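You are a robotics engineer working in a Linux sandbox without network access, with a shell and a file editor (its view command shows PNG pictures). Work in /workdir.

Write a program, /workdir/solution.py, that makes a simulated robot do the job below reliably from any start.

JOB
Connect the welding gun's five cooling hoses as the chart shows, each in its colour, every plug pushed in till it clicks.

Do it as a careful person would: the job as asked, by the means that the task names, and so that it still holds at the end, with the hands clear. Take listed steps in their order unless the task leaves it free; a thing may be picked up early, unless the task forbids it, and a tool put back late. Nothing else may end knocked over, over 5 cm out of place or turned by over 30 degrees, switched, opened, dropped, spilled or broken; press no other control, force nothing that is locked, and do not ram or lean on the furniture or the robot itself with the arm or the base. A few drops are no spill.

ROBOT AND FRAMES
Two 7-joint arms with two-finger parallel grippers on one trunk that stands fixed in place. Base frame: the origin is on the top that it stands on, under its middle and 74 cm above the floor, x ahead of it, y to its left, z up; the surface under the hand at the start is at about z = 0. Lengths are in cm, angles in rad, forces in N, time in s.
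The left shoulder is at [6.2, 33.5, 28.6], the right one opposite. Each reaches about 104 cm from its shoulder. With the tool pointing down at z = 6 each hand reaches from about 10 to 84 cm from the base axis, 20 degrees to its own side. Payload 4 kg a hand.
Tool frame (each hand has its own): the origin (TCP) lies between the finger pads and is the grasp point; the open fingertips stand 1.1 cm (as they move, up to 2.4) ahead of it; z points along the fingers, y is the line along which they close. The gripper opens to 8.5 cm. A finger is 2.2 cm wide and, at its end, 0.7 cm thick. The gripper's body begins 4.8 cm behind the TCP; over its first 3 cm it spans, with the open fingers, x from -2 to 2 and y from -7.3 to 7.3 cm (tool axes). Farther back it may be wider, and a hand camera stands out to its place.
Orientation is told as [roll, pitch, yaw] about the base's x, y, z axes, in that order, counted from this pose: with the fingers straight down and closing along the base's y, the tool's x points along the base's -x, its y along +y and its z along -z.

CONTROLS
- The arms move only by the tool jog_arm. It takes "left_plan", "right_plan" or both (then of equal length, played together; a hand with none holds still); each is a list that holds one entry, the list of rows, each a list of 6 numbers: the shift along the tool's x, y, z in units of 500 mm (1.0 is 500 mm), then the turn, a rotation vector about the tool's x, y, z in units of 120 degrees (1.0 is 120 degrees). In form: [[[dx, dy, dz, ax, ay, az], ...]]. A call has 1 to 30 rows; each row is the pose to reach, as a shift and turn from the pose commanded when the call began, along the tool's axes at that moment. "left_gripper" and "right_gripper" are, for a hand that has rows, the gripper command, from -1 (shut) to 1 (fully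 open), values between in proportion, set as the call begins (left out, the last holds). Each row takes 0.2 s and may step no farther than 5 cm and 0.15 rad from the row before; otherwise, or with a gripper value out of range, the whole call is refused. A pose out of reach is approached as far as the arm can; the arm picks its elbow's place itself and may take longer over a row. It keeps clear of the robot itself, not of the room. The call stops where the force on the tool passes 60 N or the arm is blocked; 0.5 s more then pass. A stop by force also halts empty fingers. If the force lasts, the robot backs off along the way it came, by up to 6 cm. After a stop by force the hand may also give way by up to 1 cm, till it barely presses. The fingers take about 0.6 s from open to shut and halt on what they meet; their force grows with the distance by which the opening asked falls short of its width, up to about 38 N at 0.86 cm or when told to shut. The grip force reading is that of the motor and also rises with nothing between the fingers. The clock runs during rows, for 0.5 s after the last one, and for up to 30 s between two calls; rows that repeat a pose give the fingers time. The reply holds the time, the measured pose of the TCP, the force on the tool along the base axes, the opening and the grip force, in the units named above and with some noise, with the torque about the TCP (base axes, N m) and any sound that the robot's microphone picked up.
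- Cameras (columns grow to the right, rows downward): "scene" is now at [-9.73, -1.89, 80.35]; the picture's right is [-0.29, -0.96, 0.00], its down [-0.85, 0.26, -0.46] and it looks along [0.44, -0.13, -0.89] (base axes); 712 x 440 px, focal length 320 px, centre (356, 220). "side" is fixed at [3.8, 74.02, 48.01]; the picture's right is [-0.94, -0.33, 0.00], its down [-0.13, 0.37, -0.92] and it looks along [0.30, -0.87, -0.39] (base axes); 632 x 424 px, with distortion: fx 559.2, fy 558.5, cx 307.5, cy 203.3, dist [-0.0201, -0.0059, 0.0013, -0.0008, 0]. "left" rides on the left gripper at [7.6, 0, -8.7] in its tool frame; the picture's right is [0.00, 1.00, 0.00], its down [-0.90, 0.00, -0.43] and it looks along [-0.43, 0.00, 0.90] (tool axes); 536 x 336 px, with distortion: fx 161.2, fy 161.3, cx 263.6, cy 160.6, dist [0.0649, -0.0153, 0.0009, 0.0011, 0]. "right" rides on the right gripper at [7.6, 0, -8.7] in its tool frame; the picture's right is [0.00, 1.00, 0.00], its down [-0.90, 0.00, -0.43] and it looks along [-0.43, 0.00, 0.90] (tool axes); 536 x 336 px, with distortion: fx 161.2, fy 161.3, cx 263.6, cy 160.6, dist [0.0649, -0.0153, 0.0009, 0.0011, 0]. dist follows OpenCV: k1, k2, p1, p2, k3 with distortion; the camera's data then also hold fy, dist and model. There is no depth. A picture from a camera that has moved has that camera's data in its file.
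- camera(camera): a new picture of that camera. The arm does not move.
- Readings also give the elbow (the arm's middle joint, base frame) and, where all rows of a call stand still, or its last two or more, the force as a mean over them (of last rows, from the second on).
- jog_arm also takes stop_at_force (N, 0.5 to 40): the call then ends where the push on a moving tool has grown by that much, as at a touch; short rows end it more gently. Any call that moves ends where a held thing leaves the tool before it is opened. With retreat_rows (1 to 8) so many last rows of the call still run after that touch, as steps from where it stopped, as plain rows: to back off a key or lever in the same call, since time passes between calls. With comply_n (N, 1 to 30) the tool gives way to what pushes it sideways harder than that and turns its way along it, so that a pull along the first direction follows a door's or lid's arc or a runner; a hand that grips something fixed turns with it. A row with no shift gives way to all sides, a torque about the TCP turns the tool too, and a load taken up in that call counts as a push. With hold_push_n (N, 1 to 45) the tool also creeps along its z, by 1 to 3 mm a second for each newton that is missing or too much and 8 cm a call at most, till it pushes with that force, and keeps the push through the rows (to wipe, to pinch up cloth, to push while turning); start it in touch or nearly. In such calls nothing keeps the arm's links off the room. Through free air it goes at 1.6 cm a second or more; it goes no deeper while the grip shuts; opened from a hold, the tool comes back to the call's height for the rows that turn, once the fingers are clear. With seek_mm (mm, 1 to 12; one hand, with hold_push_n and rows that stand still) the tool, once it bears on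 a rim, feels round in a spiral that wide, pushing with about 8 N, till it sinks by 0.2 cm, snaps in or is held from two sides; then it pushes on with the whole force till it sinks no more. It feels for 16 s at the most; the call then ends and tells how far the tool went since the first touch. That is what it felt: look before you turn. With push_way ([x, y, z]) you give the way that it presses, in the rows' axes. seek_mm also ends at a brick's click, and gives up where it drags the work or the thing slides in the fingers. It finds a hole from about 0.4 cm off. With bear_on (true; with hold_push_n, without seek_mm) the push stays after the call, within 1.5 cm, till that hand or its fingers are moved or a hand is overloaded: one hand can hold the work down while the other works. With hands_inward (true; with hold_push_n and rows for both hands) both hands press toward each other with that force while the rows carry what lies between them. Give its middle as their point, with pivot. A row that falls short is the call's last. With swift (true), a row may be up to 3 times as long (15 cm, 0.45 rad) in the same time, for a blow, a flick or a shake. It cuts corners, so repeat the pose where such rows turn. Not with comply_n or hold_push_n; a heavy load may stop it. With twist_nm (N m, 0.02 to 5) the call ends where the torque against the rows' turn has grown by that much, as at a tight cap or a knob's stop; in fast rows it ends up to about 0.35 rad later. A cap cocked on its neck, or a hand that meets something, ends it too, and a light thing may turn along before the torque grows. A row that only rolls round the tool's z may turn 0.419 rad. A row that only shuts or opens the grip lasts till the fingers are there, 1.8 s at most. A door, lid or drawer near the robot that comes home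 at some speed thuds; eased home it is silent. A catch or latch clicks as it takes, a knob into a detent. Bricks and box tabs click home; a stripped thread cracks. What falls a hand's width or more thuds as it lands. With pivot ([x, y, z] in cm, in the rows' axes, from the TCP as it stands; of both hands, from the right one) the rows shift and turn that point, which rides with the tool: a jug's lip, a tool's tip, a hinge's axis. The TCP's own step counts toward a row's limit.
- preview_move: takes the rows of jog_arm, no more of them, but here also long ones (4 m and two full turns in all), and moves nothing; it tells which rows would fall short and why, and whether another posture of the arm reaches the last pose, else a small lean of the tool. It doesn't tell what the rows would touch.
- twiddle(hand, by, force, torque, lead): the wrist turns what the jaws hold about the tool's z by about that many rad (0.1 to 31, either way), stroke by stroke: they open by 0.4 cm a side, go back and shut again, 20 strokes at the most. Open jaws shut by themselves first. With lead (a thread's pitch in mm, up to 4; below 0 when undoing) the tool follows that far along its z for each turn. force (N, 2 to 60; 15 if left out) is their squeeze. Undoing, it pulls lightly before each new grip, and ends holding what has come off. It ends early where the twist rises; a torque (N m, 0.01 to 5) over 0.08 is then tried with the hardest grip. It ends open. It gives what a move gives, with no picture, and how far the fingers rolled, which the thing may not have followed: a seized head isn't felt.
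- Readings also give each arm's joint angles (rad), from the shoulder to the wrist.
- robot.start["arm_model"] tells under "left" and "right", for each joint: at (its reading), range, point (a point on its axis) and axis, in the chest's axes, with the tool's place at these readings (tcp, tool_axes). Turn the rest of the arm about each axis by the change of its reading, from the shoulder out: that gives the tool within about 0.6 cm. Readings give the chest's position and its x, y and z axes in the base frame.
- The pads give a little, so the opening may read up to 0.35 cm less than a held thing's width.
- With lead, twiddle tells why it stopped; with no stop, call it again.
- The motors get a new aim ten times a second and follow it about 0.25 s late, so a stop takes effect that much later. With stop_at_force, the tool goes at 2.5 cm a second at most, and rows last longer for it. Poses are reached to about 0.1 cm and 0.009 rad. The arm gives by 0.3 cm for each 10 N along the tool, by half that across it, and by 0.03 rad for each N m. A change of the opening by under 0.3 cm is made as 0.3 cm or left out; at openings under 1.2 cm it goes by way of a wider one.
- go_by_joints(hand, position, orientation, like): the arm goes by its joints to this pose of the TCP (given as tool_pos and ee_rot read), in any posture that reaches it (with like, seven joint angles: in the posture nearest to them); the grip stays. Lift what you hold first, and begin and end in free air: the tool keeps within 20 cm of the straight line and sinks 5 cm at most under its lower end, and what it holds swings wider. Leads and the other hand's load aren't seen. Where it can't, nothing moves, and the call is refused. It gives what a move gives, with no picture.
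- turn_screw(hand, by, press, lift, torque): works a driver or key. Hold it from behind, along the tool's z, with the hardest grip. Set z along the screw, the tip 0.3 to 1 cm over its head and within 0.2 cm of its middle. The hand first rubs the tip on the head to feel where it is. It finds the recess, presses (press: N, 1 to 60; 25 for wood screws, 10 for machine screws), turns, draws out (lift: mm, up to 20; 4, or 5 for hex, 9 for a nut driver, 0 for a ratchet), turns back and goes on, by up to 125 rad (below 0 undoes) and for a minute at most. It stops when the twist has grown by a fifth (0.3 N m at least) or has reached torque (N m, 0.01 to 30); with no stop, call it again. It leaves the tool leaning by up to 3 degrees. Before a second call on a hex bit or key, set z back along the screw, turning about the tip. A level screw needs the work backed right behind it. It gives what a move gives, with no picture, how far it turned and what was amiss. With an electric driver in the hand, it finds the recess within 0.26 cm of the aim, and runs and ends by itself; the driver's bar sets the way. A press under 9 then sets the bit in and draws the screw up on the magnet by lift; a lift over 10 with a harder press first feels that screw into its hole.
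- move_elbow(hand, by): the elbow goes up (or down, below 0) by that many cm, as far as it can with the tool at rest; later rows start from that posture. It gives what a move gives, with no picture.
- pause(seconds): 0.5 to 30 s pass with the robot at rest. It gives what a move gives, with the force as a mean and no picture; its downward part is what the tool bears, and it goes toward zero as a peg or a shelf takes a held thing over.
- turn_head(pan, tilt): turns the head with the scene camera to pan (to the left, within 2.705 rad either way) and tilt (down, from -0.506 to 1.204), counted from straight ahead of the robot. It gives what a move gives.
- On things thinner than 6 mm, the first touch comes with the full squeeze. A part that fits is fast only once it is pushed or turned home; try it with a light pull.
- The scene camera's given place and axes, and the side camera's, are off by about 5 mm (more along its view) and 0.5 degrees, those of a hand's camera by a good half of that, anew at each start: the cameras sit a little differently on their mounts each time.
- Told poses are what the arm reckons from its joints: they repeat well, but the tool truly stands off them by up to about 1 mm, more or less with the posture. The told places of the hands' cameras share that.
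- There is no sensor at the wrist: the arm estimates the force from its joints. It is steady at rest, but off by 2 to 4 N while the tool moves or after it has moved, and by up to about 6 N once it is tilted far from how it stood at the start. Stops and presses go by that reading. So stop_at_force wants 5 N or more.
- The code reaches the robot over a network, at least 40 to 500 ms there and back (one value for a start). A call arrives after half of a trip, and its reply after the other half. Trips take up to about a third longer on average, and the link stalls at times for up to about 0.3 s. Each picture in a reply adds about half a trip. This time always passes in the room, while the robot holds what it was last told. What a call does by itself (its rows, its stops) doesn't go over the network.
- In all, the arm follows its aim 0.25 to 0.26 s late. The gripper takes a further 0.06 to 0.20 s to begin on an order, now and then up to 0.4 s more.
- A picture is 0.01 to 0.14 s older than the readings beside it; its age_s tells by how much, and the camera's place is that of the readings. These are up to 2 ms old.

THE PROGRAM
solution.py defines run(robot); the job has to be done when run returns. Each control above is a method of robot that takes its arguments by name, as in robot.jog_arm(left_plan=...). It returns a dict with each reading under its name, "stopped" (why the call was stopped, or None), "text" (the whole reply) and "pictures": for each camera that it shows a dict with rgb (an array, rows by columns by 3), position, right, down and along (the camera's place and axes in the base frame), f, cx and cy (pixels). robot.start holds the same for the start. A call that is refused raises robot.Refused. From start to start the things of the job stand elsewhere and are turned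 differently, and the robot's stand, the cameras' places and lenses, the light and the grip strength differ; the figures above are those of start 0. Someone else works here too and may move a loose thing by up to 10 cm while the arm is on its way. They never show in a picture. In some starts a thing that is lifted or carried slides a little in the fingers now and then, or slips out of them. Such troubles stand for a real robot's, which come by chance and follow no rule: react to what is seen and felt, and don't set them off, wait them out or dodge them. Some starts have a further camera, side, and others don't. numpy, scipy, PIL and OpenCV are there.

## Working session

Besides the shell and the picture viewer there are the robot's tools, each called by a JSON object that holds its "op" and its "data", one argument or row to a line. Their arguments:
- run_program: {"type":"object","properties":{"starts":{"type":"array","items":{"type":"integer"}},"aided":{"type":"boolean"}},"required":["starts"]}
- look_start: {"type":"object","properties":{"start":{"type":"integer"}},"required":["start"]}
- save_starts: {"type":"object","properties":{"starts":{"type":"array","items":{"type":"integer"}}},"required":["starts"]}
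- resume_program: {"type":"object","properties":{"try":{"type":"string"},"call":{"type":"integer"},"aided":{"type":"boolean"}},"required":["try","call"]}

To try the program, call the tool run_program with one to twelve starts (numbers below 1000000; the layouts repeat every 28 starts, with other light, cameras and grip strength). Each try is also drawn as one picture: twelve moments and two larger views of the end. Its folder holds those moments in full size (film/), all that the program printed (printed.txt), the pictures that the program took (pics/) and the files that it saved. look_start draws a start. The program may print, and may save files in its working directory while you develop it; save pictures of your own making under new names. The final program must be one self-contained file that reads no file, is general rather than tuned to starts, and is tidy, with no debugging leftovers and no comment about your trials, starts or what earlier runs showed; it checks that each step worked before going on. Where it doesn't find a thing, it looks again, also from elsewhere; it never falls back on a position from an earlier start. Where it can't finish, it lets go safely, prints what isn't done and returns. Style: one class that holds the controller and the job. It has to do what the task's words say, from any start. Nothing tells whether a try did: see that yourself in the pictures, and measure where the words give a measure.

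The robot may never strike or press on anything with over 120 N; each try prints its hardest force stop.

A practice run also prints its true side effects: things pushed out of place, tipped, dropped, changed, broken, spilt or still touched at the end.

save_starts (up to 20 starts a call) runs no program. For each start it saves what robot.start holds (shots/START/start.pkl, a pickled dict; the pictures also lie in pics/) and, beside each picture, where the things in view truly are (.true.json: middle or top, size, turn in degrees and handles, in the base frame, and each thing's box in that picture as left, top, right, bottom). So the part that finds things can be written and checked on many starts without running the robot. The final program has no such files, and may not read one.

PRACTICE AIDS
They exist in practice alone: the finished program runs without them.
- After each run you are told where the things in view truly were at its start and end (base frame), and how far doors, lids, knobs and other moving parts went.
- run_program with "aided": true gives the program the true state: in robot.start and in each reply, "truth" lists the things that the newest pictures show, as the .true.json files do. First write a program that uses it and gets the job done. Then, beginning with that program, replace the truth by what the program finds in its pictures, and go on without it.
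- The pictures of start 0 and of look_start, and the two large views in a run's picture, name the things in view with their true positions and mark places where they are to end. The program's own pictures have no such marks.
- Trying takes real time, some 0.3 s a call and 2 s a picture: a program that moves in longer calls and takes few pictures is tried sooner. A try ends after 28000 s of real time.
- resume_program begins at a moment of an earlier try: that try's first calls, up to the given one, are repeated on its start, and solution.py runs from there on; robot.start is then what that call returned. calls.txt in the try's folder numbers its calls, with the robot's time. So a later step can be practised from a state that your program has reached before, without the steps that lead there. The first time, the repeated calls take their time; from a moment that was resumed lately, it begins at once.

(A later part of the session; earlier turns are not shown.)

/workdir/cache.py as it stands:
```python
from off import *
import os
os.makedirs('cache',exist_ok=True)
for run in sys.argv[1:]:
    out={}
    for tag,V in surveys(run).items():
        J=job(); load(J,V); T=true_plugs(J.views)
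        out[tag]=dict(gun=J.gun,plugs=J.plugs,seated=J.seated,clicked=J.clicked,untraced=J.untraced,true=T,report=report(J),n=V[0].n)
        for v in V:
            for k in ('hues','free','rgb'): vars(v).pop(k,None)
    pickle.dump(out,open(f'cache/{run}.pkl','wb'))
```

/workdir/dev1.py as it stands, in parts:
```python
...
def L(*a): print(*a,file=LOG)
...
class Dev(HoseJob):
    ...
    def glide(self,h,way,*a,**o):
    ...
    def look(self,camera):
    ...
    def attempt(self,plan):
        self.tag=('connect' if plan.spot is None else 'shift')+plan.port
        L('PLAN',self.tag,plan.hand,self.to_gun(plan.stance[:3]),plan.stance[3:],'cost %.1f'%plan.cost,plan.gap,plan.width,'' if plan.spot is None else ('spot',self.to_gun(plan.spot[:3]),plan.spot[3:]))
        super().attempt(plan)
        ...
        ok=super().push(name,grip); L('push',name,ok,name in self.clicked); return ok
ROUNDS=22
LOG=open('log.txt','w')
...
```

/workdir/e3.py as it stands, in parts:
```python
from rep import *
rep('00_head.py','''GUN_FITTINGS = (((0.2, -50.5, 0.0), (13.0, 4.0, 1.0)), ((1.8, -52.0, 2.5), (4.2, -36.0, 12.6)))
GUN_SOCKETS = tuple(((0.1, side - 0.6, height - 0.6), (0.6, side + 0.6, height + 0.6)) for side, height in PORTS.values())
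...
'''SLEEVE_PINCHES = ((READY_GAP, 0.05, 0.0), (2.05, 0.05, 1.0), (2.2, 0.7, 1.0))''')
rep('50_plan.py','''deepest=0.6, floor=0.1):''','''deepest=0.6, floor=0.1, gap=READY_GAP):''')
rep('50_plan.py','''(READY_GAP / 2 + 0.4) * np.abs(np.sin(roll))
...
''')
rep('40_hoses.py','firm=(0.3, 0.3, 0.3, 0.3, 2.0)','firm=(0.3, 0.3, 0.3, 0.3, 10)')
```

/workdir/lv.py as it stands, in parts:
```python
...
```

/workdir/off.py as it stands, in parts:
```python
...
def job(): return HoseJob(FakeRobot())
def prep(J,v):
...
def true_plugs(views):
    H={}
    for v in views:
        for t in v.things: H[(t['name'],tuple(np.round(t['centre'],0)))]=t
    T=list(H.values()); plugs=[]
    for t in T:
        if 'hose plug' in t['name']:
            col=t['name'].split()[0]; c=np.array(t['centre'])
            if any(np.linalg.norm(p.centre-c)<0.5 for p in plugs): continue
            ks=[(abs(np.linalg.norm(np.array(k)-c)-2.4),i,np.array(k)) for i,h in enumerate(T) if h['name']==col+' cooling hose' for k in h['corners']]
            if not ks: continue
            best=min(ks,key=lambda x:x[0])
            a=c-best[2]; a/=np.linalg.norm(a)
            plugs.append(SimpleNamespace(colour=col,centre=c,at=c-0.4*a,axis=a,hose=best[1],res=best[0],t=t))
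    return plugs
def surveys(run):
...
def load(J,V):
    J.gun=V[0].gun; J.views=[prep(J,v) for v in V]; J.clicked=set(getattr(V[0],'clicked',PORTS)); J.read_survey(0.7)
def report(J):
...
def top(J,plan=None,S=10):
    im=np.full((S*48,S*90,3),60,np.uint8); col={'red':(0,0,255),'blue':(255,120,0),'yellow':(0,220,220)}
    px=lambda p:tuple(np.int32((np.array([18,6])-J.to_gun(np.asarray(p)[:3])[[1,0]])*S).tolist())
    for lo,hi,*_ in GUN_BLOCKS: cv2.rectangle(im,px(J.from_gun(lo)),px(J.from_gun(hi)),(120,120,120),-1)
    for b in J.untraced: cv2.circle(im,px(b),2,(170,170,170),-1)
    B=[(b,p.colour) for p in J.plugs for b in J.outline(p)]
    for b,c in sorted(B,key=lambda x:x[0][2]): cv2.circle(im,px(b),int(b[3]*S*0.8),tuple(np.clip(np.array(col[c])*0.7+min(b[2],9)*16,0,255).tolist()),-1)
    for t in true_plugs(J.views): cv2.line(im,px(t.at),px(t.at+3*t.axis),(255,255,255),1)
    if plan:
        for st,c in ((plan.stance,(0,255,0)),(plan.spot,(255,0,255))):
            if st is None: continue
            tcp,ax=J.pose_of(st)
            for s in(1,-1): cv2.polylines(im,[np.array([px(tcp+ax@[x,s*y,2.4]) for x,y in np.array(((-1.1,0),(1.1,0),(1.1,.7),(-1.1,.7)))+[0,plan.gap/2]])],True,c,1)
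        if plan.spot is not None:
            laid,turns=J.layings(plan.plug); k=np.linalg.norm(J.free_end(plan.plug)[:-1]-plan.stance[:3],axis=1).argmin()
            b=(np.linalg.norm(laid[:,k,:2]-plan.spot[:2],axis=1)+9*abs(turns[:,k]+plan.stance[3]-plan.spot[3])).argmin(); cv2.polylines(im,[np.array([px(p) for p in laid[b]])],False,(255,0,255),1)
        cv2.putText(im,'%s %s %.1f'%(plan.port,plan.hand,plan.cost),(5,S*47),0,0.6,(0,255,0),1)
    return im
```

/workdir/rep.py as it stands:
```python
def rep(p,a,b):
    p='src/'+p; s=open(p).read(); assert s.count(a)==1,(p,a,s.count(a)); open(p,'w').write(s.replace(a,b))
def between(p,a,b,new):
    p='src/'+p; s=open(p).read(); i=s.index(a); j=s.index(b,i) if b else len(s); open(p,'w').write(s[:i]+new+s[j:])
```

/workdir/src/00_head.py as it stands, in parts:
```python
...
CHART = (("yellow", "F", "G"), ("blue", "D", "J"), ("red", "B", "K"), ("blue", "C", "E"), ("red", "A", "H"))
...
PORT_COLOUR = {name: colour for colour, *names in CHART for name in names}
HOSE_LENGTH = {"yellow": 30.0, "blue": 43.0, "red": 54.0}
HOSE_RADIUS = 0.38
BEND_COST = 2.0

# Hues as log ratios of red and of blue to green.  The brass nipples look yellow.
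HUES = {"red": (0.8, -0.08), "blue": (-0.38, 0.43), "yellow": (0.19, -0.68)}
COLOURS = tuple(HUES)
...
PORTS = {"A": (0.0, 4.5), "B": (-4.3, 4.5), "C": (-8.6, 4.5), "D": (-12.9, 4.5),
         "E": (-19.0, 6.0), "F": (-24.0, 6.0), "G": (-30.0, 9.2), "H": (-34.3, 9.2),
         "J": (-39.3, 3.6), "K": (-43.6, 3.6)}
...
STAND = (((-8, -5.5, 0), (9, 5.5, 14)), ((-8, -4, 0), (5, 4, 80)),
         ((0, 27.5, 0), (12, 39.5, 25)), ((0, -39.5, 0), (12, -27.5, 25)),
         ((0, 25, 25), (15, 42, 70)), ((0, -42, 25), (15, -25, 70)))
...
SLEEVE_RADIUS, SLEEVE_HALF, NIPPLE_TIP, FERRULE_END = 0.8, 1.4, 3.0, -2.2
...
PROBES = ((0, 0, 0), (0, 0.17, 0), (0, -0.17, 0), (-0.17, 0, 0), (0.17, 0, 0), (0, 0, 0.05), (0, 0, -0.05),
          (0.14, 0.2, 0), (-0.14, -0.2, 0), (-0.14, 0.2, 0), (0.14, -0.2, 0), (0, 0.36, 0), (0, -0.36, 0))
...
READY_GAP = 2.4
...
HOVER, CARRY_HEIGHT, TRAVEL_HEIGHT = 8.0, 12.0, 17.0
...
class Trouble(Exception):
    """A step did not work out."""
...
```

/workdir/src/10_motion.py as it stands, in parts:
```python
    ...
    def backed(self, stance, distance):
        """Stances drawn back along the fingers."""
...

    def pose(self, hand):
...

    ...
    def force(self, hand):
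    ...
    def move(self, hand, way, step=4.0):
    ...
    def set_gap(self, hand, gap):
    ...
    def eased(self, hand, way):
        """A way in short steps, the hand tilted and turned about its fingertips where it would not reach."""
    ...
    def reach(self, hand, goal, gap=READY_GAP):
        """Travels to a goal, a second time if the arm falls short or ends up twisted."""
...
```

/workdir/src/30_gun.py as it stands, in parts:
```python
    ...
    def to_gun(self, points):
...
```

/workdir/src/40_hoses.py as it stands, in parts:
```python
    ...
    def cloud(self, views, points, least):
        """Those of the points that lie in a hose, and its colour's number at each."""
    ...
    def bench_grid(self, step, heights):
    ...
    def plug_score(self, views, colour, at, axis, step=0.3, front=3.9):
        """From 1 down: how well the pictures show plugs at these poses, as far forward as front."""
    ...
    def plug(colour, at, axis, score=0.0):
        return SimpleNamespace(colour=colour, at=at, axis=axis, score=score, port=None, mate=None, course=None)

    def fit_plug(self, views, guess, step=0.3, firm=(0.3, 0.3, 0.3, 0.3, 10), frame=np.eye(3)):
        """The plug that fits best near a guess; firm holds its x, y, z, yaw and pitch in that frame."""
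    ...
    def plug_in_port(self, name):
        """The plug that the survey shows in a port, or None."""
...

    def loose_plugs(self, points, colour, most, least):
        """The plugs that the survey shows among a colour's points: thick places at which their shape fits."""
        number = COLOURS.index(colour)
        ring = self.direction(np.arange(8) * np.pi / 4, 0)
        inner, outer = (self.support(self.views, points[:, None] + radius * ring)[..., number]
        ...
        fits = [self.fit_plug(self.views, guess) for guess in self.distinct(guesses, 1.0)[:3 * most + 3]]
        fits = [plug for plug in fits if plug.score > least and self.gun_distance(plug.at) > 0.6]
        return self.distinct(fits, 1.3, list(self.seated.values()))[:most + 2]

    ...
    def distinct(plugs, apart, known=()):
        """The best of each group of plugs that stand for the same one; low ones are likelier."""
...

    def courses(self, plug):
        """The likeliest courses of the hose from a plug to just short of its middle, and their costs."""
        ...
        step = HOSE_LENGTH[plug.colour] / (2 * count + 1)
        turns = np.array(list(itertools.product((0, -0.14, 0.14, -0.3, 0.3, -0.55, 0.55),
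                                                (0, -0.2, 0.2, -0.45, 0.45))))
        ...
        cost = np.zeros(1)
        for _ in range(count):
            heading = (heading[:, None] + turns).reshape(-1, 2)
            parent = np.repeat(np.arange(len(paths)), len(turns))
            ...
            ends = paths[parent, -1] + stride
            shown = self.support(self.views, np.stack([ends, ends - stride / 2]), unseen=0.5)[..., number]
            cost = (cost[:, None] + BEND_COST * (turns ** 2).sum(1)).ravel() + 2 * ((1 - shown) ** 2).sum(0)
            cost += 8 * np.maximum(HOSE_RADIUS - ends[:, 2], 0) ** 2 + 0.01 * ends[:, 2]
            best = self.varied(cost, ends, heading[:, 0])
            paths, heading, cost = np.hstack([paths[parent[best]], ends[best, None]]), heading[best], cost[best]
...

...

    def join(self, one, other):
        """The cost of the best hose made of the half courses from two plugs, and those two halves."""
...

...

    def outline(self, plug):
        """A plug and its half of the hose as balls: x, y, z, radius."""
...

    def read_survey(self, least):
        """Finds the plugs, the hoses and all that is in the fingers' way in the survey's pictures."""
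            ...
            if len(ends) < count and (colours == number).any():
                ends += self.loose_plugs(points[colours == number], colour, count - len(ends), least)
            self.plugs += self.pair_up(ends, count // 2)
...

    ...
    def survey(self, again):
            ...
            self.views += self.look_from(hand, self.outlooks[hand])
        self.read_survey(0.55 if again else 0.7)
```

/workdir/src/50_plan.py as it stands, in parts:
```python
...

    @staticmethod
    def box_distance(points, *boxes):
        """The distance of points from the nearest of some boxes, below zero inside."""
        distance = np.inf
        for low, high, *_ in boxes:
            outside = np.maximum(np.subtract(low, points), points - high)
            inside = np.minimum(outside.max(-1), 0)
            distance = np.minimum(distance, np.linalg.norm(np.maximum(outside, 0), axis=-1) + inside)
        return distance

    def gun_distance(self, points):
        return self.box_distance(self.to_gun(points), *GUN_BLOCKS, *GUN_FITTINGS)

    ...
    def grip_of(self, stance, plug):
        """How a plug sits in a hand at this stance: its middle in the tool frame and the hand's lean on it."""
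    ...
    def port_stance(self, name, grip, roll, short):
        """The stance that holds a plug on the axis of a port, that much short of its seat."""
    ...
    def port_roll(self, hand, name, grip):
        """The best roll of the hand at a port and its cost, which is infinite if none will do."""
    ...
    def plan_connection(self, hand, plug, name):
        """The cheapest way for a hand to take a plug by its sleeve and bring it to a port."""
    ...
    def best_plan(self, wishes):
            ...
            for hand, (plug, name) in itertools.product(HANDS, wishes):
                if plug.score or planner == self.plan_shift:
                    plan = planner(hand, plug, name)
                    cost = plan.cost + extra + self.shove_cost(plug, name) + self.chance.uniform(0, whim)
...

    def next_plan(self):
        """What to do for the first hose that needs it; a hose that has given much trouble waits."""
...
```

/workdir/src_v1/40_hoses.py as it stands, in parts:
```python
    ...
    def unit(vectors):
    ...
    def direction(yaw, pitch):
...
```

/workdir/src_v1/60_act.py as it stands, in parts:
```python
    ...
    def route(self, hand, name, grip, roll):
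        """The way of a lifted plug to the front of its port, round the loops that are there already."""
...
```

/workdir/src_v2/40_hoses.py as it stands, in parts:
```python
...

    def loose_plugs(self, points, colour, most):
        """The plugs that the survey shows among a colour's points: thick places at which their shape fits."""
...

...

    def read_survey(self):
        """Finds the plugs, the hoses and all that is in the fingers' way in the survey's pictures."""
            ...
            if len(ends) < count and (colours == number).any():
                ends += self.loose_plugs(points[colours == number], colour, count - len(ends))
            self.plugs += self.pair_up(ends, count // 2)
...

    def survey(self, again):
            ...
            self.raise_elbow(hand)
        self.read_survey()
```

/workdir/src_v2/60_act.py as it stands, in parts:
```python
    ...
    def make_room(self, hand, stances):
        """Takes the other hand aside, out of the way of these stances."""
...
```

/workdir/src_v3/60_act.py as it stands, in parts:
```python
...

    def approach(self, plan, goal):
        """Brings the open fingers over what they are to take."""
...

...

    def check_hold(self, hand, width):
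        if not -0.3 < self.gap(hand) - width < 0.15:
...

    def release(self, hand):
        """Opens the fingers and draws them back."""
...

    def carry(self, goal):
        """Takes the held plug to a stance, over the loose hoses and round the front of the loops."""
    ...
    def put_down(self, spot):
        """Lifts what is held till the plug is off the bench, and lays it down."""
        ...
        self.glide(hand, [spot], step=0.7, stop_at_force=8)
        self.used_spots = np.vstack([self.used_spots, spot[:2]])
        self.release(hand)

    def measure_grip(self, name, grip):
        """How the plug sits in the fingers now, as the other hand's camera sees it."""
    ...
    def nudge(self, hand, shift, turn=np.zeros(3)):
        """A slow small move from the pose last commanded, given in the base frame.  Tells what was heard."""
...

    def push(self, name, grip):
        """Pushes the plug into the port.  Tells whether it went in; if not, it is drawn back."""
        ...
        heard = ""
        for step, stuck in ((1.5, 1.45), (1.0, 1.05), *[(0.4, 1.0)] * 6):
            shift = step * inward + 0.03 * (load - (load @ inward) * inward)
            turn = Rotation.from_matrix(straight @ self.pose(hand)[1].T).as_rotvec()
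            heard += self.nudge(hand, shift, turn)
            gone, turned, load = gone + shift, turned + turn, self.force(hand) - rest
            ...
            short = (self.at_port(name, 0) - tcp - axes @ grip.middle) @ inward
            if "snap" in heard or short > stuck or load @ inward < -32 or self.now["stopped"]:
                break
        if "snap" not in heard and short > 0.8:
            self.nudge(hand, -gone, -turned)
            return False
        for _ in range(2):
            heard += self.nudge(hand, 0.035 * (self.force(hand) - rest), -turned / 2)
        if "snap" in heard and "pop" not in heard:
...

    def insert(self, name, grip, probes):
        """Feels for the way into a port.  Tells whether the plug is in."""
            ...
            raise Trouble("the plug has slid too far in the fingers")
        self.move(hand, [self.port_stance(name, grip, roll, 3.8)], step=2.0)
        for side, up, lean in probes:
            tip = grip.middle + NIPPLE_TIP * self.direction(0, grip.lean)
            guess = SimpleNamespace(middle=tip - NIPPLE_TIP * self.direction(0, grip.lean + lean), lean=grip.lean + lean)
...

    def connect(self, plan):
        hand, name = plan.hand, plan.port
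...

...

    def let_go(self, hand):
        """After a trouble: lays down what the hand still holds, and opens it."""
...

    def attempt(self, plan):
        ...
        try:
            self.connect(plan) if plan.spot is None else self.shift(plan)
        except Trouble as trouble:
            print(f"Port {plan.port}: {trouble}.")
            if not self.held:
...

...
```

```bash
cd /workdir; cat > t_join.py <<'EOF'
from off import *
import time
rows=[]
for a in sys.argv[2:]:
    run,only=a.split(':'); S=surveys(run)
    for k in only.split(','):
        V=S['survey'+k]; J=job(); J.gun=V[0].gun; J.views=[prep(J,v) for v in V]; J.clicked=set(PORTS); T=true_plugs(J.views); t0=time.time()
        J.seated={name: plug for name in PORTS if (plug := J.plug_in_port(name))}
        points, colours = J.cloud(J.views, J.bench_grid(0.4, np.arange(0.8, 11.5, 0.4)), 0.6)
        for number,colour in enumerate(COLOURS):
            count = list(PORT_COLOUR.values()).count(colour)
            ends = [plug for plug in J.seated.values() if plug.colour == colour]
            if len(ends)==count: continue
            ends += J.loose_plugs(points[colours == number], colour, count - len(ends), 0.4)
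            for p in ends:
                p.true=min((t for t in T if t.colour==colour),key=lambda t:np.linalg.norm(t.at-p.at)); p.err=np.linalg.norm(p.true.at-p.at)
            H=[J.courses(p) for p in ends]
            miss=[J.to_gun(t.at).round(1).tolist() for t in T if t.colour==colour and not any(p.true is t and p.err<0.9 for p in ends)]
            print(run[4:],k,colour[0],' '.join((p.port or '%.2f'%p.score)+('' if p.err<0.45 else '~%.1f'%p.err if p.err<0.9 else 'G') for p in ends),'MISS' if miss else '',miss or '',end=' | ')
            for i,j in itertools.combinations(range(len(ends)),2):
                c=J.join(H[i],H[j])[0]; a,b=ends[i],ends[j]; ok=a.err<0.9 and b.err<0.9 and a.true.hose==b.true.hose
                rows.append((colour,c,a.score,b.score,a.err,b.err,ok))
                if ok or c<55: print('%d%d%s%.0f'%(i,j,'=' if ok else ':',c),end=' ')
            print(flush=True)
        for v in V:
            for k in ('hues','free','rgb'): vars(v).pop(k,None)
pickle.dump(rows,open(sys.argv[1],'wb'))
EOF
pkill -f cache.py; sleep 1; pkill -f cache.py
(python3 t_join.py v/j1.pkl 012_start1:0,5,10,12,17,19 012_start2:0,2,8,11 012_start6:8,14,18,21 012_start10:0,12 > v/j1.txt 2>&1 &
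python3 t_join.py v/j2.pkl 012_start8:0,3,5 012_start9:0,4,5,9,13,14,17 012_start11:1,9 012_start12:7,8,13,17,18 > v/j2.txt 2>&1; wait); cat v/j1.txt v/j2.txt
```

```text
start1 0 r 0.93 0.93 0.76 0.71 0.63G 0.60G   | 01:39 02=3 03:22 04:50 05:17 13=6 14:39 23:21 25:19 35:30 
start1 0 b 0.94 0.94 0.90 0.85 0.63G 0.63G   | 01:38 02:21 03=5 04:33 05:34 12=3 14:32 15:29 23:28 25:21 45:31 
start1 0 y 0.94 0.89 0.70G 0.69G   | 01=1 02:19 03:31 12:19 
start1 5 r 0.94 0.94 0.76 0.71 0.63G 0.62G   | 01:43 02=3 03:14 05:17 13=9 14:44 15:51 23:21 25:21 35:29 
start1 5 b 0.94 0.94 0.90 0.86 0.63G 0.63G   | 01:35 02:22 03=8 04:31 05:34 12=3 14:37 15:34 23:29 25:29 45:25 
start1 5 y 0.93 0.80 0.72G 0.72G   | 01=1 02:17 03:22 12:19 13:18 23:21 
start1 10 r 0.94 0.93 0.75 0.72 0.66G 0.64G   | 02=14 03:40 04:34 05:43 13=8 15:39 23:28 24:33 34:38 35:50 45:50 
start1 10 b J 0.94 0.77 0.65 0.64G 0.57G   | 01:28 02=4 03:15 04:46 05:26 13=14 14:34 15:27 23:10 25:32 35:24 45:45 
start1 10 y 0.92 0.74 0.73G 0.72G   | 01=2 02:13 03:22 12:22 13:20 23:20 
start1 12 r 0.94 0.94 0.75 0.71 0.66G 0.64G   | 01:44 02=14 03:38 05:43 12:42 13=8 15:40 23:29 24:33 34:40 45:46 
start1 12 b J 0.93 0.63~0.5 0.63G 0.59 0.57G   | 01:29 02:15 03:39 04=1523 05:28 12=7 13:37 15:38 25:28 
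start1 12 y 0.93 0.73G 0.73G 0.70~0.7   | 01:24 02:17 03=3 12:23 13:21 23:22 
start1 17 r B 0.94 0.91 0.91 0.65G 0.63G   | 01:23 03=9 04:34 12=15 13:20 14:40 15:52 23:23 25:26 34:42 35:31 
start1 17 b J 0.94 0.67 0.66G 0.63G 0.52G MISS [[-22.5, -11.2, 0.8]] | 01:28 02=13 03:42 04:42 05:52 13:36 15:55 24:40 25:42 35:54 45:27 
start1 17 y 0.88 0.86 0.75G 0.75G   | 01=1 02:28 12:22 13:17 23:16 
start1 19 r A B K 0.93 0.65G 0.60G   | 01:19 03=3 04:18 05:38 12=51 13:19 14:30 15:45 23:26 24:31 25:38 34:18 35:42 45:44 
start1 19 b J 0.93 0.93 0.70G 0.62 0.55G   | 01:23 02=6 03:19 05:37 13:17 14=608 15:27 23:28 24:44 25:39 34:47 35:27 45:46 
start1 19 y 0.87 0.75G 0.74G 0.73G MISS [[-8.6, -38.6, 0.8]] | 01:25 02:27 03:27 12:28 13:29 23:21 
start2 0 r 0.96 0.94 0.94 0.93 0.66G 0.65G   | 01:33 02=48 04:39 05:37 12:15 13=8 14:33 15:32 23:22 24:49 25:27 34:20 35:24 45:38 
start2 0 b 0.94 0.94 0.93 0.90 0.54G 0.53G   | 02=14 04:30 13=3 15:28 35:21 
start2 0 y 0.95 0.94 0.72G 0.71G   | 01=1 03:26 12:28 13:25 23:50 
start2 2 r 0.96 0.95 0.93 0.92 0.62G 0.62G   | 01:24 03=9 04:39 05:23 12=7 13:13 14:47 15:28 23:23 25:32 35:22 45:31 
start2 2 b 0.94 0.92 0.90 0.75 0.56G 0.53G   | 01=3 04:43 14:35 23=772 25:25 
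start2 2 y F 0.89 0.68G   | 01=3 02:26 12:20 
start2 8 r B K 0.96 0.92 0.66G 0.58G   | 01=4 02:18 03:13 04:42 05:15 12:10 13:10 14:22 15:16 23=11 24:25 25:22 34:20 35:23 45:22 
start2 8 b D J 0.92 0.59G 0.51G 0.51G MISS [[-39.3, -43.0, 0.9]] | 01=7 02:28 03:34 04:54 23:35 24:37 25:40 34:40 
start2 11 r B K 0.96 0.92 0.59G 0.53G   | 01=8 02:19 03:24 04:32 05:25 12:11 13:11 14:24 15:29 23=5 24:15 25:19 34:26 35:31 45:29 
start2 11 b D J 0.94 0.59G 0.53G 0.52G MISS [[-11.4, -7.0, 0.8]] | 01=8 03:9 04:14 05:23 12:22 13:19 14:17 15:23 23:30 24:38 25:52 34:11 35:28 45:23 
start6 8 r 0.93 0.93 0.93 0.92 0.61G 0.62G   | 01=9 02:36 03:50 05:51 13:36 23=49 25:35 34:43 
start6 8 b J 0.92 0.89 0.84 0.52G 0.49G   | 02=8 03:42 04:44 12:34 13=20 15:37 23:41 25:38 35:39 
start6 8 y G 0.94 0.75G 0.72G   | 01=3 02:20 12:19 13:29 23:40 
start6 14 r B K 0.93 0.93 0.63G 0.56G   | 01=19 02:32 04:40 13:44 15:48 23=9 24:25 34:24 35:34 45:48 
start6 14 b D J 0.93 0.82 0.50G 0.49G   | 01=9 02:34 04:53 05:33 13:52 23=21 24:45 25:39 35:40 
start6 14 y G 0.94 0.75G   | 01=3 02:21 12:19 
start6 18 r B K 0.93 0.92 0.68G 0.57G   | 01=21 02:23 03:23 04:36 05:42 23=9 24:20 25:35 34:31 35:41 45:49 
start6 18 b C D J 0.79   | 01:27 03=13 12=8 13:30 
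start6 18 y G 0.90 0.76G 0.73G   | 01=3 02:21 12:26 13:41 23:47 
start6 21 r A B K 0.93   | 01:21 03=10 12=22 13:27 
start6 21 b C D J 0.72 0.57G 0.58G   | 01:28 03=13 05:28 12=8 13:34 15:23 24:41 25:23 35:33 
start6 21 y G 0.88 0.75G   | 01=2 02:18 12:22 
start10 0 r 0.96 0.95 0.94 0.93 0.58G 0.57G   | 02=2 05:17 13=2 24:30 25:13 
start10 0 b 0.95 0.95 0.93 0.93 0.57G 0.53G   | 01:21 02=3 04:42 05:19 12:26 13=3 14:50 15:22 23:23 25:21 35:28 
start10 0 y 0.92 0.88 0.76G 0.72G   | 01=1 02:21 12:14 13:17 23:20 
start10 12 r A B K 0.94   | 01:20 03=3 12=24 13:12 23:31 
start10 12 y 0.80 0.77G 0.76~0.5 0.71G   | 01:18 02=6 03:15 12:20 13:19 
start8 0 r 0.96 0.96 0.94 0.94 0.54G 0.54G   | 03=2 05:22 12=2 34:52 35:16 
start8 0 b 0.97 0.96 0.95 0.58G 0.55G 0.55G MISS [[-2.0, -8.4, 0.8]] | 02=2 04:16 13:50 15:40 24:21 
start8 0 y 0.94 0.81G 0.76G 0.75G MISS [[-0.1, -38.5, 0.8]] | 01:21 03:25 13:30 23:25 
start8 3 r 0.96 0.95 0.84 0.68 0.54G 0.54G   | 03=3 04:23 12=3 13:13 15:35 23:18 24:14 25:17 34:19 35:24 45:37 
start8 3 b 0.97 0.95 0.95 0.93 0.55G 0.55G   | 02=3 04:15 13=4 15:25 24:19 35:19 
start8 3 y F 0.94 0.75G 0.74G   | 01=4 02:30 03:46 12:25 13:30 23:34 
start8 5 r 0.97 0.95 0.94 0.55G 0.56G 0.54G MISS [[-23.0, -48.4, 0.9]] | 02=3 03:40 05:23 13:29 14:18 23:39 24:33 25:19 34:22 35:33 45:47 
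start8 5 b J 0.97 0.84 0.82 0.59G 0.55G   | 02=8 03:40 04:38 05:32 13=3 15:16 23:33 24:44 25:32 34:44 35:17 
start9 0 r 0.97 0.96 0.94 0.93 0.61G 0.56G   | 01:49 02=27 12:23 13=2 14:14 15:33 23:23 24:28 25:50 34:23 35:32 45:32 
start9 0 b 0.94 0.92 0.90 0.89 0.60G 0.55G   | 02=8 03:31 04:44 12:44 13=3 14:38 15:22 23:26 24:27 25:31 34:32 35:20 45:39 
start9 0 y 0.95 0.94 0.74G 0.73G   | 01=2 02:19 03:29 12:23 13:21 23:27 
start9 4 r 0.97 0.95 0.93 0.92 0.67G 0.60G   | 01:35 02=16 04:41 12:20 13=2 14:32 15:19 24:39 25:32 34:26 35:25 45:28 
start9 4 b J 0.94 0.90 0.67~0.6 0.61G 0.56G   | 02:38 03=10 04:32 05:37 12=7 13:41 23:25 24:30 25:46 34:29 35:32 45:49 
start9 5 r B 0.95 0.92 0.64 0.61G 0.54G   | 01:34 03=15 05:42 12=2 13:25 14:14 15:23 23:34 24:21 25:15 34:24 35:27 45:21 
start9 5 b J 0.94 0.91 0.89 0.59G 0.57G   | 02=9 03:39 04:18 05:43 13=10 23:31 24:28 25:47 34:25 35:27 45:42 
start9 9 r B 0.94 0.91 0.68~0.5 0.63G 0.56G   | 01:44 03=14 12=4 13:25 14:17 15:21 23:25 24:20 25:18 34:30 35:29 45:23 
start9 9 b C D J 0.82 0.57G   | 01:33 03=18 04:25 12=12 13:32 14:22 23:46 24:18 34:29 
start9 13 r A B 0.89 0.54~0.8 0.45G   | 01:26 03=87 04:37 12=15 13:26 14:39 23:25 34:54 
start9 13 b C D J 0.69 0.56G   | 01:25 03=18 04:32 12=10 13:33 14:34 23:41 24:53 34:42 
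start9 14 r B K 0.87 0.58G 0.56G 0.54G MISS [[-17.4, -48.1, 0.9]] | 02=166 12:29 13:22 14:26 15:27 23:26 24:25 25:19 34:19 35:17 45:25 
start9 14 b C D J 0.71 0.54G   | 01:32 03=17 04:31 12=11 13:30 14:33 23:39 24:51 34:53 
start9 17 r B H 0.94 0.60G 0.58G 0.53G MISS [[-58.4, -35.0, -0.1]] | 01:27 02=13 03:17 04:41 05:39 12:21 13:24 14:23 15:45 23:17 24:18 25:34 34:23 35:35 45:38 
start11 1 r 0.95 0.94 0.92 0.91 0.67G 0.60G   | 02=4 03:41 04:19 05:23 13=3 23:38 24:26 25:44 34:38 35:37 45:33 
start11 1 b 0.94 0.94 0.91 0.53G 0.52G 0.51G MISS [[-4.3, -10.4, 0.8]] | 04:29 05:31 12=4 13:38 24:36 25:44 45:29 
start11 1 y 0.95 0.87 0.75G 0.72G   | 01=1 02:30 12:11 13:17 23:37 
start11 9 r 0.95 0.94 0.93 0.92 0.68G 0.60G   | 02=4 03:28 04:19 05:24 13=45 23:45 24:20 25:45 34:28 35:44 45:43 
start11 9 b D 0.94 0.93 0.91 0.57G 0.53G   | 01:22 02=9 03:23 05:17 13=4 15:20 23:33 24:23 34:34 35:16 
start12 7 r B K 0.96 0.93   | 01=3 02:38 12:24 13:26 23=2 
start12 7 b D J 0.96 0.95 0.59G 0.59G   | 01=3 02:15 03:30 04:28 05:49 12:14 13:15 14:42 15:36 23=13 24:30 34:45 45:47 
start12 7 y 0.85 0.80~0.6 0.74G 0.70G   | 01=4 02:18 03:18 12:19 23:17 
start12 8 r B K 0.96 0.93 0.62G   | 01=3 02:32 12:21 13:27 14:18 23=2 24:11 34:17 
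start12 8 b D J 0.96 0.95 0.59G 0.59G   | 01=3 02:16 03:25 04:27 05:53 12:15 13:14 14:42 15:36 23=13 24:24 34:51 35:43 45:49 
start12 8 y 0.85 0.72G 0.70G 0.70G MISS [[-2.3, -1.8, 0.8]] | 01:20 03:14 13:17 
start12 13 r B K 0.93 0.71~0.5 0.67G 0.61G   | 01=4 04:47 12:24 14:46 15:20 23=4729 25:20 45:35 
start12 13 b D E J 0.87   | 01:20 02=4 03:46 12:21 13=5 
start12 13 y 0.85 0.80~0.6 0.72G 0.70G   | 01=5 02:14 12:21 13:23 
start12 17 r B K 0.92 0.73 0.65G   | 01=4 02:19 03:16 12:12 13:16 14:25 23=9 24:22 
start12 17 b D E J 0.91   | 01:14 02=11 03:34 12:22 13=3 
start12 17 y 0.85 0.80~0.7 0.73G 0.69G   | 01=5 02:15 12:22 13:21 
start12 18 r B H K 0.69G MISS [[-45.0, -1.4, 0.8]] | 01:16 02=4 03:35 12:16 13:15 23:21 
start12 18 b D E J 0.95   | 01:12 02=5 03:11 12:10 13=3 
start12 18 y 0.80~0.7 0.79 0.71G 0.69G   | 01=6 02:24 03:22 12:16 
```

```bash
cd /workdir; cat > e4.py <<'EOF'
from rep import *
rep('00_head.py','''BEND_COST = 2.0
''','''BEND_COST = 2.0
CREDIBLE = 0.8
''')
rep('40_hoses.py','''port=None, mate=None, course=None)''','''port=None, mate=None)''')
rep('40_hoses.py','def loose_plugs(self, points, colour, most, least):','def loose_plugs(self, points, colour, most):')
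rep('40_hoses.py','plug.score > least and','plug.score > 0.6 and')
between('40_hoses.py','    def courses(','        turns = np.array(list','''    @staticmethod
    def overlap(points, route):
        """For each point, the cost of lying where another hose runs."""
        dense = np.vstack([route, (route[1:] + route[:-1]) / 2])
        return 3 * np.maximum(1 - cdist(points, dense).min(1, initial=np.inf) / 0.8, 0)

    def courses(self, plug, whole=False, taken=np.zeros((0, 3))):
        """The likeliest courses of the hose from a plug, to just short of its middle or whole, and their costs."""
        number = COLOURS.index(plug.colour)
        count = int(HOSE_LENGTH[plug.colour] / 3)
        step = HOSE_LENGTH[plug.colour] / (2 * count + 1)
''')
rep('40_hoses.py','''        for _ in range(count):
            heading''','''        for _ in range(2 * count + 1 if whole else count):
            heading''')
rep('40_hoses.py','''+ 0.01 * ends[:, 2]
''','''+ 0.01 * ends[:, 2] + self.overlap(ends, taken)
''')
between('40_hoses.py','    def join(','    def outline(','''    def far_end(self, plug, taken):
        """The plug at which a hose ends if it is followed all the way; its score is zero if it does not show."""
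        whole = self.courses(plug, True, taken)
        likely = np.repeat(np.argsort(whole.cost)[:60], 3)
        ends = whole.paths[likely, -1]
        axis = self.unit((ends - whole.paths[likely, -2]) * [1, 1, 0])
        at = ends + (np.tile([-1, 0, 1], 60)[:, None] - FERRULE_END) * axis
        at[:, 2] = np.maximum(at[:, 2], SLEEVE_RADIUS)
        best = (self.plug_score(self.views, plug.colour, at, axis, 0.4) - 0.03 * whole.cost[likely]).argmax()
        guess = self.plug(plug.colour, at[best], axis[best])
        fit = self.fit_plug(self.views, guess)
        return fit if fit.score > 0.5 and np.linalg.norm(fit.at - guess.at) < 1.5 else guess

    def join(self, ends):
        """The best hose made of the half courses from two plugs."""
        one, other = (plug.halves for plug in ends)
        gap = other.paths[None, :, -1] - one.paths[:, None, -1]
        span = np.linalg.norm(gap, axis=-1) + 1e-6
        out, back = (self.unit(half.paths[:, -1] - half.paths[:, -2]) for half in (one, other))
        bends = 2 * (2 - (gap * (out[:, None] - back)).sum(-1) / span)
        cost = one.cost[:, None] + other.cost + BEND_COST * bends + ((span - one.step) / 0.5) ** 2
        first, second = np.unravel_index(cost.argmin(), cost.shape)
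        middle = (one.paths[first, -1] + other.paths[second, -1]) / 2
        return SimpleNamespace(ends=ends, cost=cost.min(), route=np.vstack([one.paths[first], middle, other.paths[second, ::-1]]))

    def match(self, ends, count):
        """The likeliest hoses between these plugs: one, or up to two."""
        for plug in ends:
            if not hasattr(plug, "halves"):
                plug.halves = self.courses(plug)
        hoses = [self.join(pair) for pair in itertools.combinations(ends, 2)]
        trust = 40 if sum(bool(plug.port) for plug in ends) > 2 else 8
        for hose in hoses:
            worth = np.interp([plug.score for plug in hose.ends], (0.45, CREDIBLE, 0.88), (16, 25, 55)).sum()
            charted = any({plug.port for plug in hose.ends} == set(names) for _, *names in CHART)
            hose.gain = worth + trust * charted - hose.cost
        choices = [(0, [])] + [(hose.gain, [hose]) for hose in hoses]
        for one, other in itertools.combinations(hoses, 2):
            if count > 1 and len(set(map(id, one.ends + other.ends))) == 4:
                choices.append((one.gain + other.gain - self.overlap(one.route, other.route).sum(), [one, other]))
        return max(choices, key=lambda choice: choice[0])[1]

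    def pair_up(self, ends, count):
        """Makes that many hoses of one colour's plugs and gives back the plugs that are real."""
        hoses = self.match(ends, count)
        credible = [plug for plug in ends if plug.score > CREDIBLE]
        clear = [hose for hose in hoses if hose.cost < 18 and min(plug.score for plug in hose.ends) > CREDIBLE]
        if len(clear) < count:
            taken, settled = (clear[0].route, clear[0].ends) if clear else (np.zeros((0, 3)), ())
            far = [self.far_end(plug, taken) for plug in credible if all(plug is not end for end in settled)]
            ends = ends + self.distinct(far, 2.0, credible)
            hoses = self.match(ends, count)
        for plug in ends:
            plug.course = plug.halves.paths[plug.halves.cost.argmin()]
        for hose in hoses:
            (one, other), half = hose.ends, len(hose.route) // 2 + 1
            one.mate, one.course, other.mate, other.course = other, hose.route[:half], one, hose.route[::-1][:half]
        kept = [plug for plug in ends if plug.mate or plug.port]
        return kept + [plug for plug in credible if not (plug.mate or plug.port)][:max(2 * count - len(kept), 0)]

''')
rep('40_hoses.py','def read_survey(self, least):','def read_survey(self):')
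rep('40_hoses.py','count - len(ends), least)','count - len(ends))')
rep('40_hoses.py','self.read_survey(0.55 if again else 0.7)','self.read_survey()')

between('60_act.py','    def approach(','    def check_hold(','''    def approach(self, plan):
        """Brings the open fingers over what they are to take."""
        stances = [plan.stance, self.backed(plan.stance, HOVER)]
        if plan.kind != "connect":
            stances.append(plan.spot)
        if plan.kind != "shift":
            stances.append(self.port_stance(plan.port, self.grip_of(plan.stance, plan.plug), 0, 4))
        self.make_room(plan.hand, stances)
        if not self.reach(plan.hand, stances[1], plan.gap):
            raise Trouble(f"the {plan.hand} hand did not get over the plug")

    def aim_again(self, plan):
        """Looks at the plug from close by and plans the grip anew."""
        if plan.plug.port:
            return plan
        view, seen = self.look(plan.hand), plan.plug
        plug = self.fit_plug(self.views + 4 * [view], seen, step=0.15)
        if self.plug_score([view], plug.colour, plug.at, plug.axis) < min(0.55, seen.score - 0.3):
            raise Trouble("the plug is not where it was seen")
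        seen.at, seen.axis = plug.at, plug.axis
        again = (self.plan_connection if plan.kind == "connect" else self.plan_regrip)(plan.hand, seen, plan.port)
        if again.cost > plan.cost + 8:
            raise Trouble("there is no room for the fingers")
        if again.gap != plan.gap:
            self.set_gap(plan.hand, again.gap)
        return again

    def pinch(self, plan):
        """Goes the last bit and shuts the fingers."""
        hand = plan.hand
        self.glide(hand, [plan.stance], step=0.7, stop_at_force=8)
        stance = self.stance(hand)
        if np.linalg.norm(stance[:3] - plan.stance[:3]) > 0.35:
            raise Trouble("something is in the way of the fingers")
        self.set_gap(hand, 0)
        self.check_hold(hand, plan.width)
        self.held = SimpleNamespace(hand=hand, stance=stance, plug=plan.plug, port=plan.port)

    def lift(self, plan):
        """Draws what is held out of its port, if it is in one, and lifts it a little."""
        hand, plug = plan.hand, plan.plug
        self.clicked.discard(plug.port)
        if plug.port:
            self.move(hand, [self.held.stance - np.r_[2.5 * plug.axis, 0, 0, 0]], step=0.4)
        self.move(hand, [self.backed(self.stance(hand), 2.5)], step=1.3)
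        self.check_hold(hand, plan.width)

    def grasp(self, plan):
        self.move(plan.hand, [self.backed(plan.stance, distance) for distance in (HOVER - 1, 2.0)], step=2.0)
        self.pinch(plan)
        self.lift(plan)

    def regrip(self, plan):
        """Lays the held plug down and, with the fingers still round it, takes it properly."""
        hand, plug = plan.hand, plan.plug
        grip = self.grip_of(self.held.stance, plug)
        self.put_down(plan.spot)
        tcp, axes = self.pose(hand)
        plug.at = np.r_[(tcp + axes @ grip.middle)[:2], SLEEVE_RADIUS]
        plug.axis = self.direction(self.stance(hand)[3], 0)
        self.set_gap(hand, READY_GAP)
        again = self.plan_connection(hand, plug, plan.port)
        if again.cost > 14:
            raise Trouble("the plug cannot be taken well where it lies now")
        self.pinch(again)
        self.lift(again)

''')
rep('60_act.py','''    def release(self, hand):''','''    def check_slack(self, hand):
        if np.linalg.norm(self.force(hand)) > 16:
            raise Trouble("the hose is caught")

    def release(self, hand):''')
rep('60_act.py','''        self.used_spots = np.vstack([self.used_spots, spot[:2]])
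        self.release(hand)
''','''        self.used_spots = np.vstack([self.used_spots, spot[:2]])
        self.held = None
''')
rep('60_act.py','''        for step, stuck in ((1.5, 1.45), (1.0, 1.05), *[(0.4, 1.0)] * 6):
            shift = step * inward + 0.03 * (load - (load @ inward) * inward)
            turn = Rotation.from_matrix(straight @ self.pose(hand)[1].T).as_rotvec()
''','''        for count, (step, stuck) in enumerate(((1.5, 1.45), (1.0, 1.05), *[(0.35, 1.0)] * 10)):
            shift = step * inward + 0.03 * (load - (load @ inward) * inward)
            wiggle = 0.045 * (-1) ** count * (load @ inward < -28) * np.cross([0, 0, 1], inward)
            turn = Rotation.from_matrix(straight @ self.pose(hand)[1].T).as_rotvec() + wiggle
''')
rep('60_act.py','load @ inward < -32 or','load @ inward < -42 or')
rep('60_act.py','''            self.nudge(hand, -gone, -turned)
            return False
''','''            self.nudge(hand, -gone, -turned)
            self.check_hold(hand, 2 * SLEEVE_RADIUS)
            return False
''')
rep('60_act.py','''roll, 3.8)], step=2.0)
        for side''','''roll, 3.8)], step=2.0)
        self.check_slack(hand)
        for side''')
between('60_act.py','    def connect(','    def let_go(','''    def connect(self, hand, name):
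        """Brings the held plug to its port and pushes it in."""
        grip = self.grip_of(self.held.stance, self.held.plug)
        stage = self.port_stance(name, grip, self.port_roll(hand, name, grip)[0], 8)
        stage[2] = CARRY_HEIGHT
        self.carry(stage)
        self.check_slack(hand)
        for probes in (PROBES[:5], PROBES):
            grip = self.measure_grip(name, grip)
            if self.insert(name, grip, probes):
                return
            self.move(hand, self.eased(hand, [stage]), step=2.0)
        self.bad_ports.append((hand, name))
        raise Trouble("the plug did not enter")

''')
rep('60_act.py','''            self.connect(plan) if plan.spot is None else self.shift(plan)
        except Trouble as trouble:
''','''            self.approach(plan)
            if plan.kind == "shift":
                self.grasp(plan)
                self.put_down(plan.spot)
            else:
                plan = self.aim_again(plan)
                self.grasp(plan)
                if plan.kind == "regrip":
                    self.regrip(plan)
                self.connect(plan.hand, plan.port)
            self.release(plan.hand)
        except Trouble as trouble:
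''')
rep('50_plan.py','''                if plug.score or planner == self.plan_shift:
''','''                if plug.score or planner == self.plan_shift:
''')
s=open('off.py').read().replace('J.read_survey(0.7)','J.read_survey()'); open('off.py','w').write(s)
s=open('dev1.py').read()
s=s.replace("self.tag=('connect' if plan.spot is None else 'shift')+plan.port","self.tag=plan.kind+plan.port").replace('ROUNDS=22','ROUNDS=30')
s=s.replace("    def push(self","""    def regrip(self,plan):
        L('regrip from',plan.stance[2:],plan.gap,'spot',self.to_gun(plan.spot[:3]),plan.spot[3:]); super().regrip(plan); L('regripped',self.to_gun(self.held.stance[:3]),self.held.stance[3:])
    def push(self""")
open('dev1.py','w').write(s)
EOF
python3 e4.py; cat > t_rep.py <<'EOF'
from off import *
import time
for a in sys.argv[1:]:
    run,only=a.split(':'); S=surveys(run)
    for k in (only.split(',') if only else [t[6:] for t in S]):
        V=S['survey'+k]; J=job(); t0=time.time(); load(J,V); t1=time.time(); plan=J.next_plan()
        print(run[4:],k,'%.0f %.0f'%(t1-t0,time.time()-t1),report(J),'|',plan and ' '.join(map(str,(plan.kind,plan.port,plan.hand,plan.stance[2:],plan.gap,plan.width,round(float(plan.cost),1)))),flush=True)
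        for v in V:
            for k in ('hues','free','rgb'): vars(v).pop(k,None)
EOF
(python3 t_rep.py 012_start1:0,5,10,12,17,19 012_start2:0,2,8,11 012_start6:8,14,18,21 012_start10:0,12 > v/j1.txt 2>&1 &
python3 t_rep.py 012_start8:0,3,5 012_start9:0,4,5,9,13,14,17 012_start11:1,9 012_start12:7,8,13,17,18 > v/j2.txt 2>&1; wait); cat v/j1.txt v/j2.txt | sed 's/  */ /g'
```

```text
start1 0 12 0 r0.93 r0.93 r0.76 r0.71 b0.94 b0.94 b0.90 b0.85 y0.94 y0.89 | connect F right [ 0.5 1.64 0.13 -0.16] 2.4 1.6 4.9
start1 5 12 1 r0.94 r0.94 r0.76 r0.71 b0.94 b0.94 b0.90 b0.86 y0.93 y0.80 | regrip F right [ 0.78 1.94 -0.38 -0.2 ] 2.4 1.6 4.3
start1 10 13 0 r0.94 r0.93 r0.72 r0.76 J b0.94 b0.65 b0.77 y0.92 y0.74 | connect D right [0.43 1.43 0.01 0.08] 2.4 1.6 3.3
start1 12 13 0 r0.94 r0.94 r0.71 r0.76 J b0.93 b0.78 b0.66 y0.93 y0.75 | connect D right [0.53 1.43 0.13 0. ] 2.4 1.6 2.6
start1 17 10 2 B r0.94 r0.91 r0.91 J b0.94 b0.66!11.3[-14.8 -45.9 1.3] b0.73 y0.88 y0.86 !MISS b[-22.5 -11.2 0.8] | shift D right [ 0.32 1.56 -0.2 0. ] 2.4 0.76 12.0
start1 19 12 0 A B K r0.93 J b0.93 b0.93 b0.70!7.4[-21.7 -18.5 0.8] y0.87 y0.81 | connect D right [0.36 1.65 0.07 0. ] 2.4 1.6 1.7
start2 0 13 0 r0.96!pair r0.94!pair r0.94!pair r0.93!pair b0.94 b0.94 b0.93 b0.90 y0.95 y0.94 | connect F right [0.36 1.92 0.13 0. ] 2.4 1.6 0.6
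start2 2 9 1 r0.96 r0.95 r0.93 r0.92 b0.94 b0.92 b0.90 b0.00!14.4[-28.7 -34. 11.1] F y0.89 | connect G left [ 0.62 -2.44 0.36 0. ] 2.4 1.6 6.6
start2 8 7 0 B K r0.96 r0.92 D J b0.92 b0.00!10.5[-31.7 -40.6 7.6] F G | connect C left [0.43 1.17 0.11 0. ] 2.4 1.6 4.1
start2 11 7 2 B K r0.96 r0.92 D J b0.94 b0.59 F G | shift C right [ 0.53 1.14 -0.4 0. ] 1.5 0.76 10.1
start6 8 10 1 r0.93 r0.93 r0.93 r0.92 J b0.92 b0.89 b0.84 G y0.94 | connect F right [0.7 1.74 0.2 0.24] 2.4 1.6 6.2
start6 14 9 0 B K r0.93 r0.93 D J b0.93 b0.82 G y0.94 | connect F right [0.56 1.75 0.19 0.16] 2.4 1.6 4.3
start6 18 8 2 B K r0.93 r0.92 C D J b0.79 G y0.90 | shift F right [0.1 1.92 0. 0. ] 2.4 0.76 3.9
start6 21 8 0 A B K r0.93 C D J b0.72 G y0.88 | connect F right [ 0.43 2.04 -0.01 0. ] 2.4 1.6 4.1
start10 0 7 1 r0.96 r0.95 r0.94 r0.93 b0.95 b0.95 b0.93 b0.93 y0.92 y0.88 | regrip G left [ 1.12 -1.58 0.28 0.5 ] 2.4 1.6 16.5
start10 12 7 1 A B K r0.94 C D E J y0.80 y0.78 | connect H left [ 0.39 -1.33 0.15 -0.08] 2.4 1.6 5.2
start8 0 10 1 r0.96 r0.96 r0.94 r0.94 b0.97 b0.96 b0.95 b0.59 y0.94 y0.83 | regrip F right [ 1.21 1.9 -0.37 -0.5 ] 2.4 1.6 12.9
start8 3 10 0 r0.96 r0.95 r0.84 r0.68 b0.97 b0.95 b0.95 b0.93 F y0.94 | connect G right [ 0.26 -1.24 0.15 0. ] 2.4 1.6 1.5
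start8 5 8 2 r0.97 r0.95 r0.94 r0.58 J b0.97 b0.84 b0.82 F G | shift D right [0.03 0.66 0. 0. ] 2.4 0.76 6.8
start9 0 11 0 r0.97 r0.96 r0.94 r0.93 b0.94 b0.92 b0.90 b0.89 y0.95 y0.94 | connect F left [ 0.58 1.5 0.32 -0.08] 2.4 1.6 1.7
start9 4 8 2 r0.97 r0.95 r0.93 r0.92 J b0.94 b0.90 b0.55 F G | regrip D right [ 1.3 1.37 -0.28 -0.2 ] 2.2 1.6 10.8
start9 5 9 0 B r0.95 r0.92 r0.64 J b0.94 b0.91 b0.89 F G | connect D left [0.28 1.51 0.1 0. ] 2.4 1.6 0.8
start9 9 9 1 B r0.94 r0.91 r0.68!0.5[-16.1 -52.3 1.2] C D J b0.82 F G | regrip K right [ 1.19 -1.19 -0.35 -0.5 ] 2.4 1.6 5.6
start9 13 8 0 A(0.80) B r0.89 r0.61 C D J b0.69 F G | connect K right [ 0.54 -1.1 0.17 -0.16] 2.4 1.6 3.7
start9 14 10 2 B!lone K r0.87 r0.00!1.8[-18.4 -46.8 1.6] r0.00!5.3[ -6.7 -43.6 3.5] C D J b0.71 F G | shift E right [ 0.32 1.19 -0.2 0. ] 2.4 0.76 7.7
start9 17 5 1 B H r0.94 r0.80!0.9[-57.8 -34.6 0.5] C D E J F G | connect K left [ 0.54 -1.73 0.41 0. ] 2.4 1.6 5.3
start11 1 9 0 r0.95 r0.94 r0.92 r0.91 b0.94 b0.94 b0.91 b0.00!0.5[ -4.8 -10.6 0.8] y0.95 y0.87 | connect F right [0.53 1.8 0.05 0. ] 2.4 1.6 1.3
start11 9 10 0 r0.95 r0.94 r0.93 r0.92 D b0.94 b0.93 b0.91 F G | connect J right [ 0.49 -1.36 0.13 -0.16] 2.4 1.6 4.6
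start12 7 6 1 B K r0.96 r0.93 D J b0.96 b0.95 y0.85 y0.80!0.6[-2.2 -1.2 1.1] | regrip G left [ 1.14 -1.56 0.29 0.5 ] 2.4 1.6 12.6
start12 8 8 1 B K r0.96 r0.93 D J b0.96 b0.95 y0.85 y0.81 | regrip G left [ 1.1 -1.58 0.26 0.5 ] 2.4 1.6 11.8
start12 13 8 2 B K r0.93 r0.76!0.5[-27. -1.8 1.1] D E J b0.87 y0.85 y0.80!0.6[-2.2 -1.3 1.1] | shift C right [0.12 1.07 0. 0. ] 2.4 0.76 5.0
start12 17 8 2 B K r0.92 r0.73 D E J b0.91 y0.85 y0.80!0.7[-2.2 -1.2 1.1] | shift C right [0.1 1.89 0. 0. ] 2.4 0.76 5.5
start12 18 7 0 B H K r0.69!18.8[-32.6 -15.5 0.9] D E J b0.95 y0.80!0.7[-2.2 -1.2 1.1] y0.79 | connect C right [0.28 2.33 0.13 0. ] 2.4 1.6 1.8
```

```bash
cd /workdir; cat > e5.py <<'EOF'
from rep import *
rep('40_hoses.py','''unseen=0.5)[..., number]
''','''unseen=0.5)[..., number]
            shown = np.maximum(shown, 0.55 * (self.box_distance(ends, *STAND) < 1))
''')
rep('40_hoses.py','''        likely = np.repeat(np.argsort(whole.cost)[:60], 3)
''','''        cost = whole.cost + whole.paths[:, -1, 2]
        likely = np.repeat(np.argsort(cost)[:60], 3)
''')
rep('40_hoses.py','0.03 * whole.cost[likely]','0.03 * cost[likely]')
EOF
python3 e5.py; cat > t_top.py <<'EOF'
from off import *
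ims=[]
for a in sys.argv[1:]:
    run,only=a.split(':'); S=surveys(run)
    for k in only.split(','):
        V=S['survey'+k]; J=job(); load(J,V); plan=J.next_plan(); print(run,k,V[0].n,J.gun,report(J)); im=top(J,plan)
        px=lambda p:tuple(np.int32((np.array([18,6])-J.to_gun(np.asarray(p)[:3])[[1,0]])*10).tolist())
        H={}
        for v in V:
            for t in v.things:
                if 'cooling hose' in t['name']: H[str(np.round(t['centre']))]=t
        for lo,hi in STAND[:4]: cv2.rectangle(im,px(lo),px(hi),(0,0,0),1)
        cv2.putText(im,run+' '+k,(300,470),0,0.6,(255,255,255),1); ims.append(im)
if len(ims)%2: ims.append(0*ims[0])
cv2.imwrite('v/a.png',np.vstack([np.hstack(ims[i:i+2]) for i in range(0,len(ims),2)]))
EOF
sed -i 's/im=np.full((S\*48,S\*90,3)/im=np.full((S*58,S*90,3)/' off.py
python3 t_top.py 012_start9:14 012_start2:0,2,8 012_start1:19 012_start12:18
```

```text
012_start9 14 181 [48.53 13.49 -0.  ] B!lone K!pair r0.87!pair C D J b0.72 F G !MISS r[-17.4 -48.1   0.9]
012_start2 0 7 [43.47  3.45  0.  ] r0.96!pair r0.94!pair r0.94!pair r0.93!pair b0.94 b0.94 b0.93 b0.90 y0.95 y0.94
012_start2 2 31 [43.47  3.45  0.  ] r0.96 r0.95 r0.93 r0.92 b0.94 b0.92 b0.90 b0.78 F y0.89
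012_start2 8 114 [43.47  3.45  0.  ] B K r0.96 r0.92 D J b0.92!lone F G !MISS b[-39.3 -43.    0.9]
012_start1 19 231 [48.41  8.43  0.  ] A B K r0.93 J b0.93 b0.93 b0.70!7.4[-21.7 -18.5   0.8] y0.87 y0.81
012_start12 18 234 [38.47 13.46 -0.  ] B H K r0.95 D E J b0.95 y0.80!0.7[-2.2 -1.2  1.1] y0.79
```

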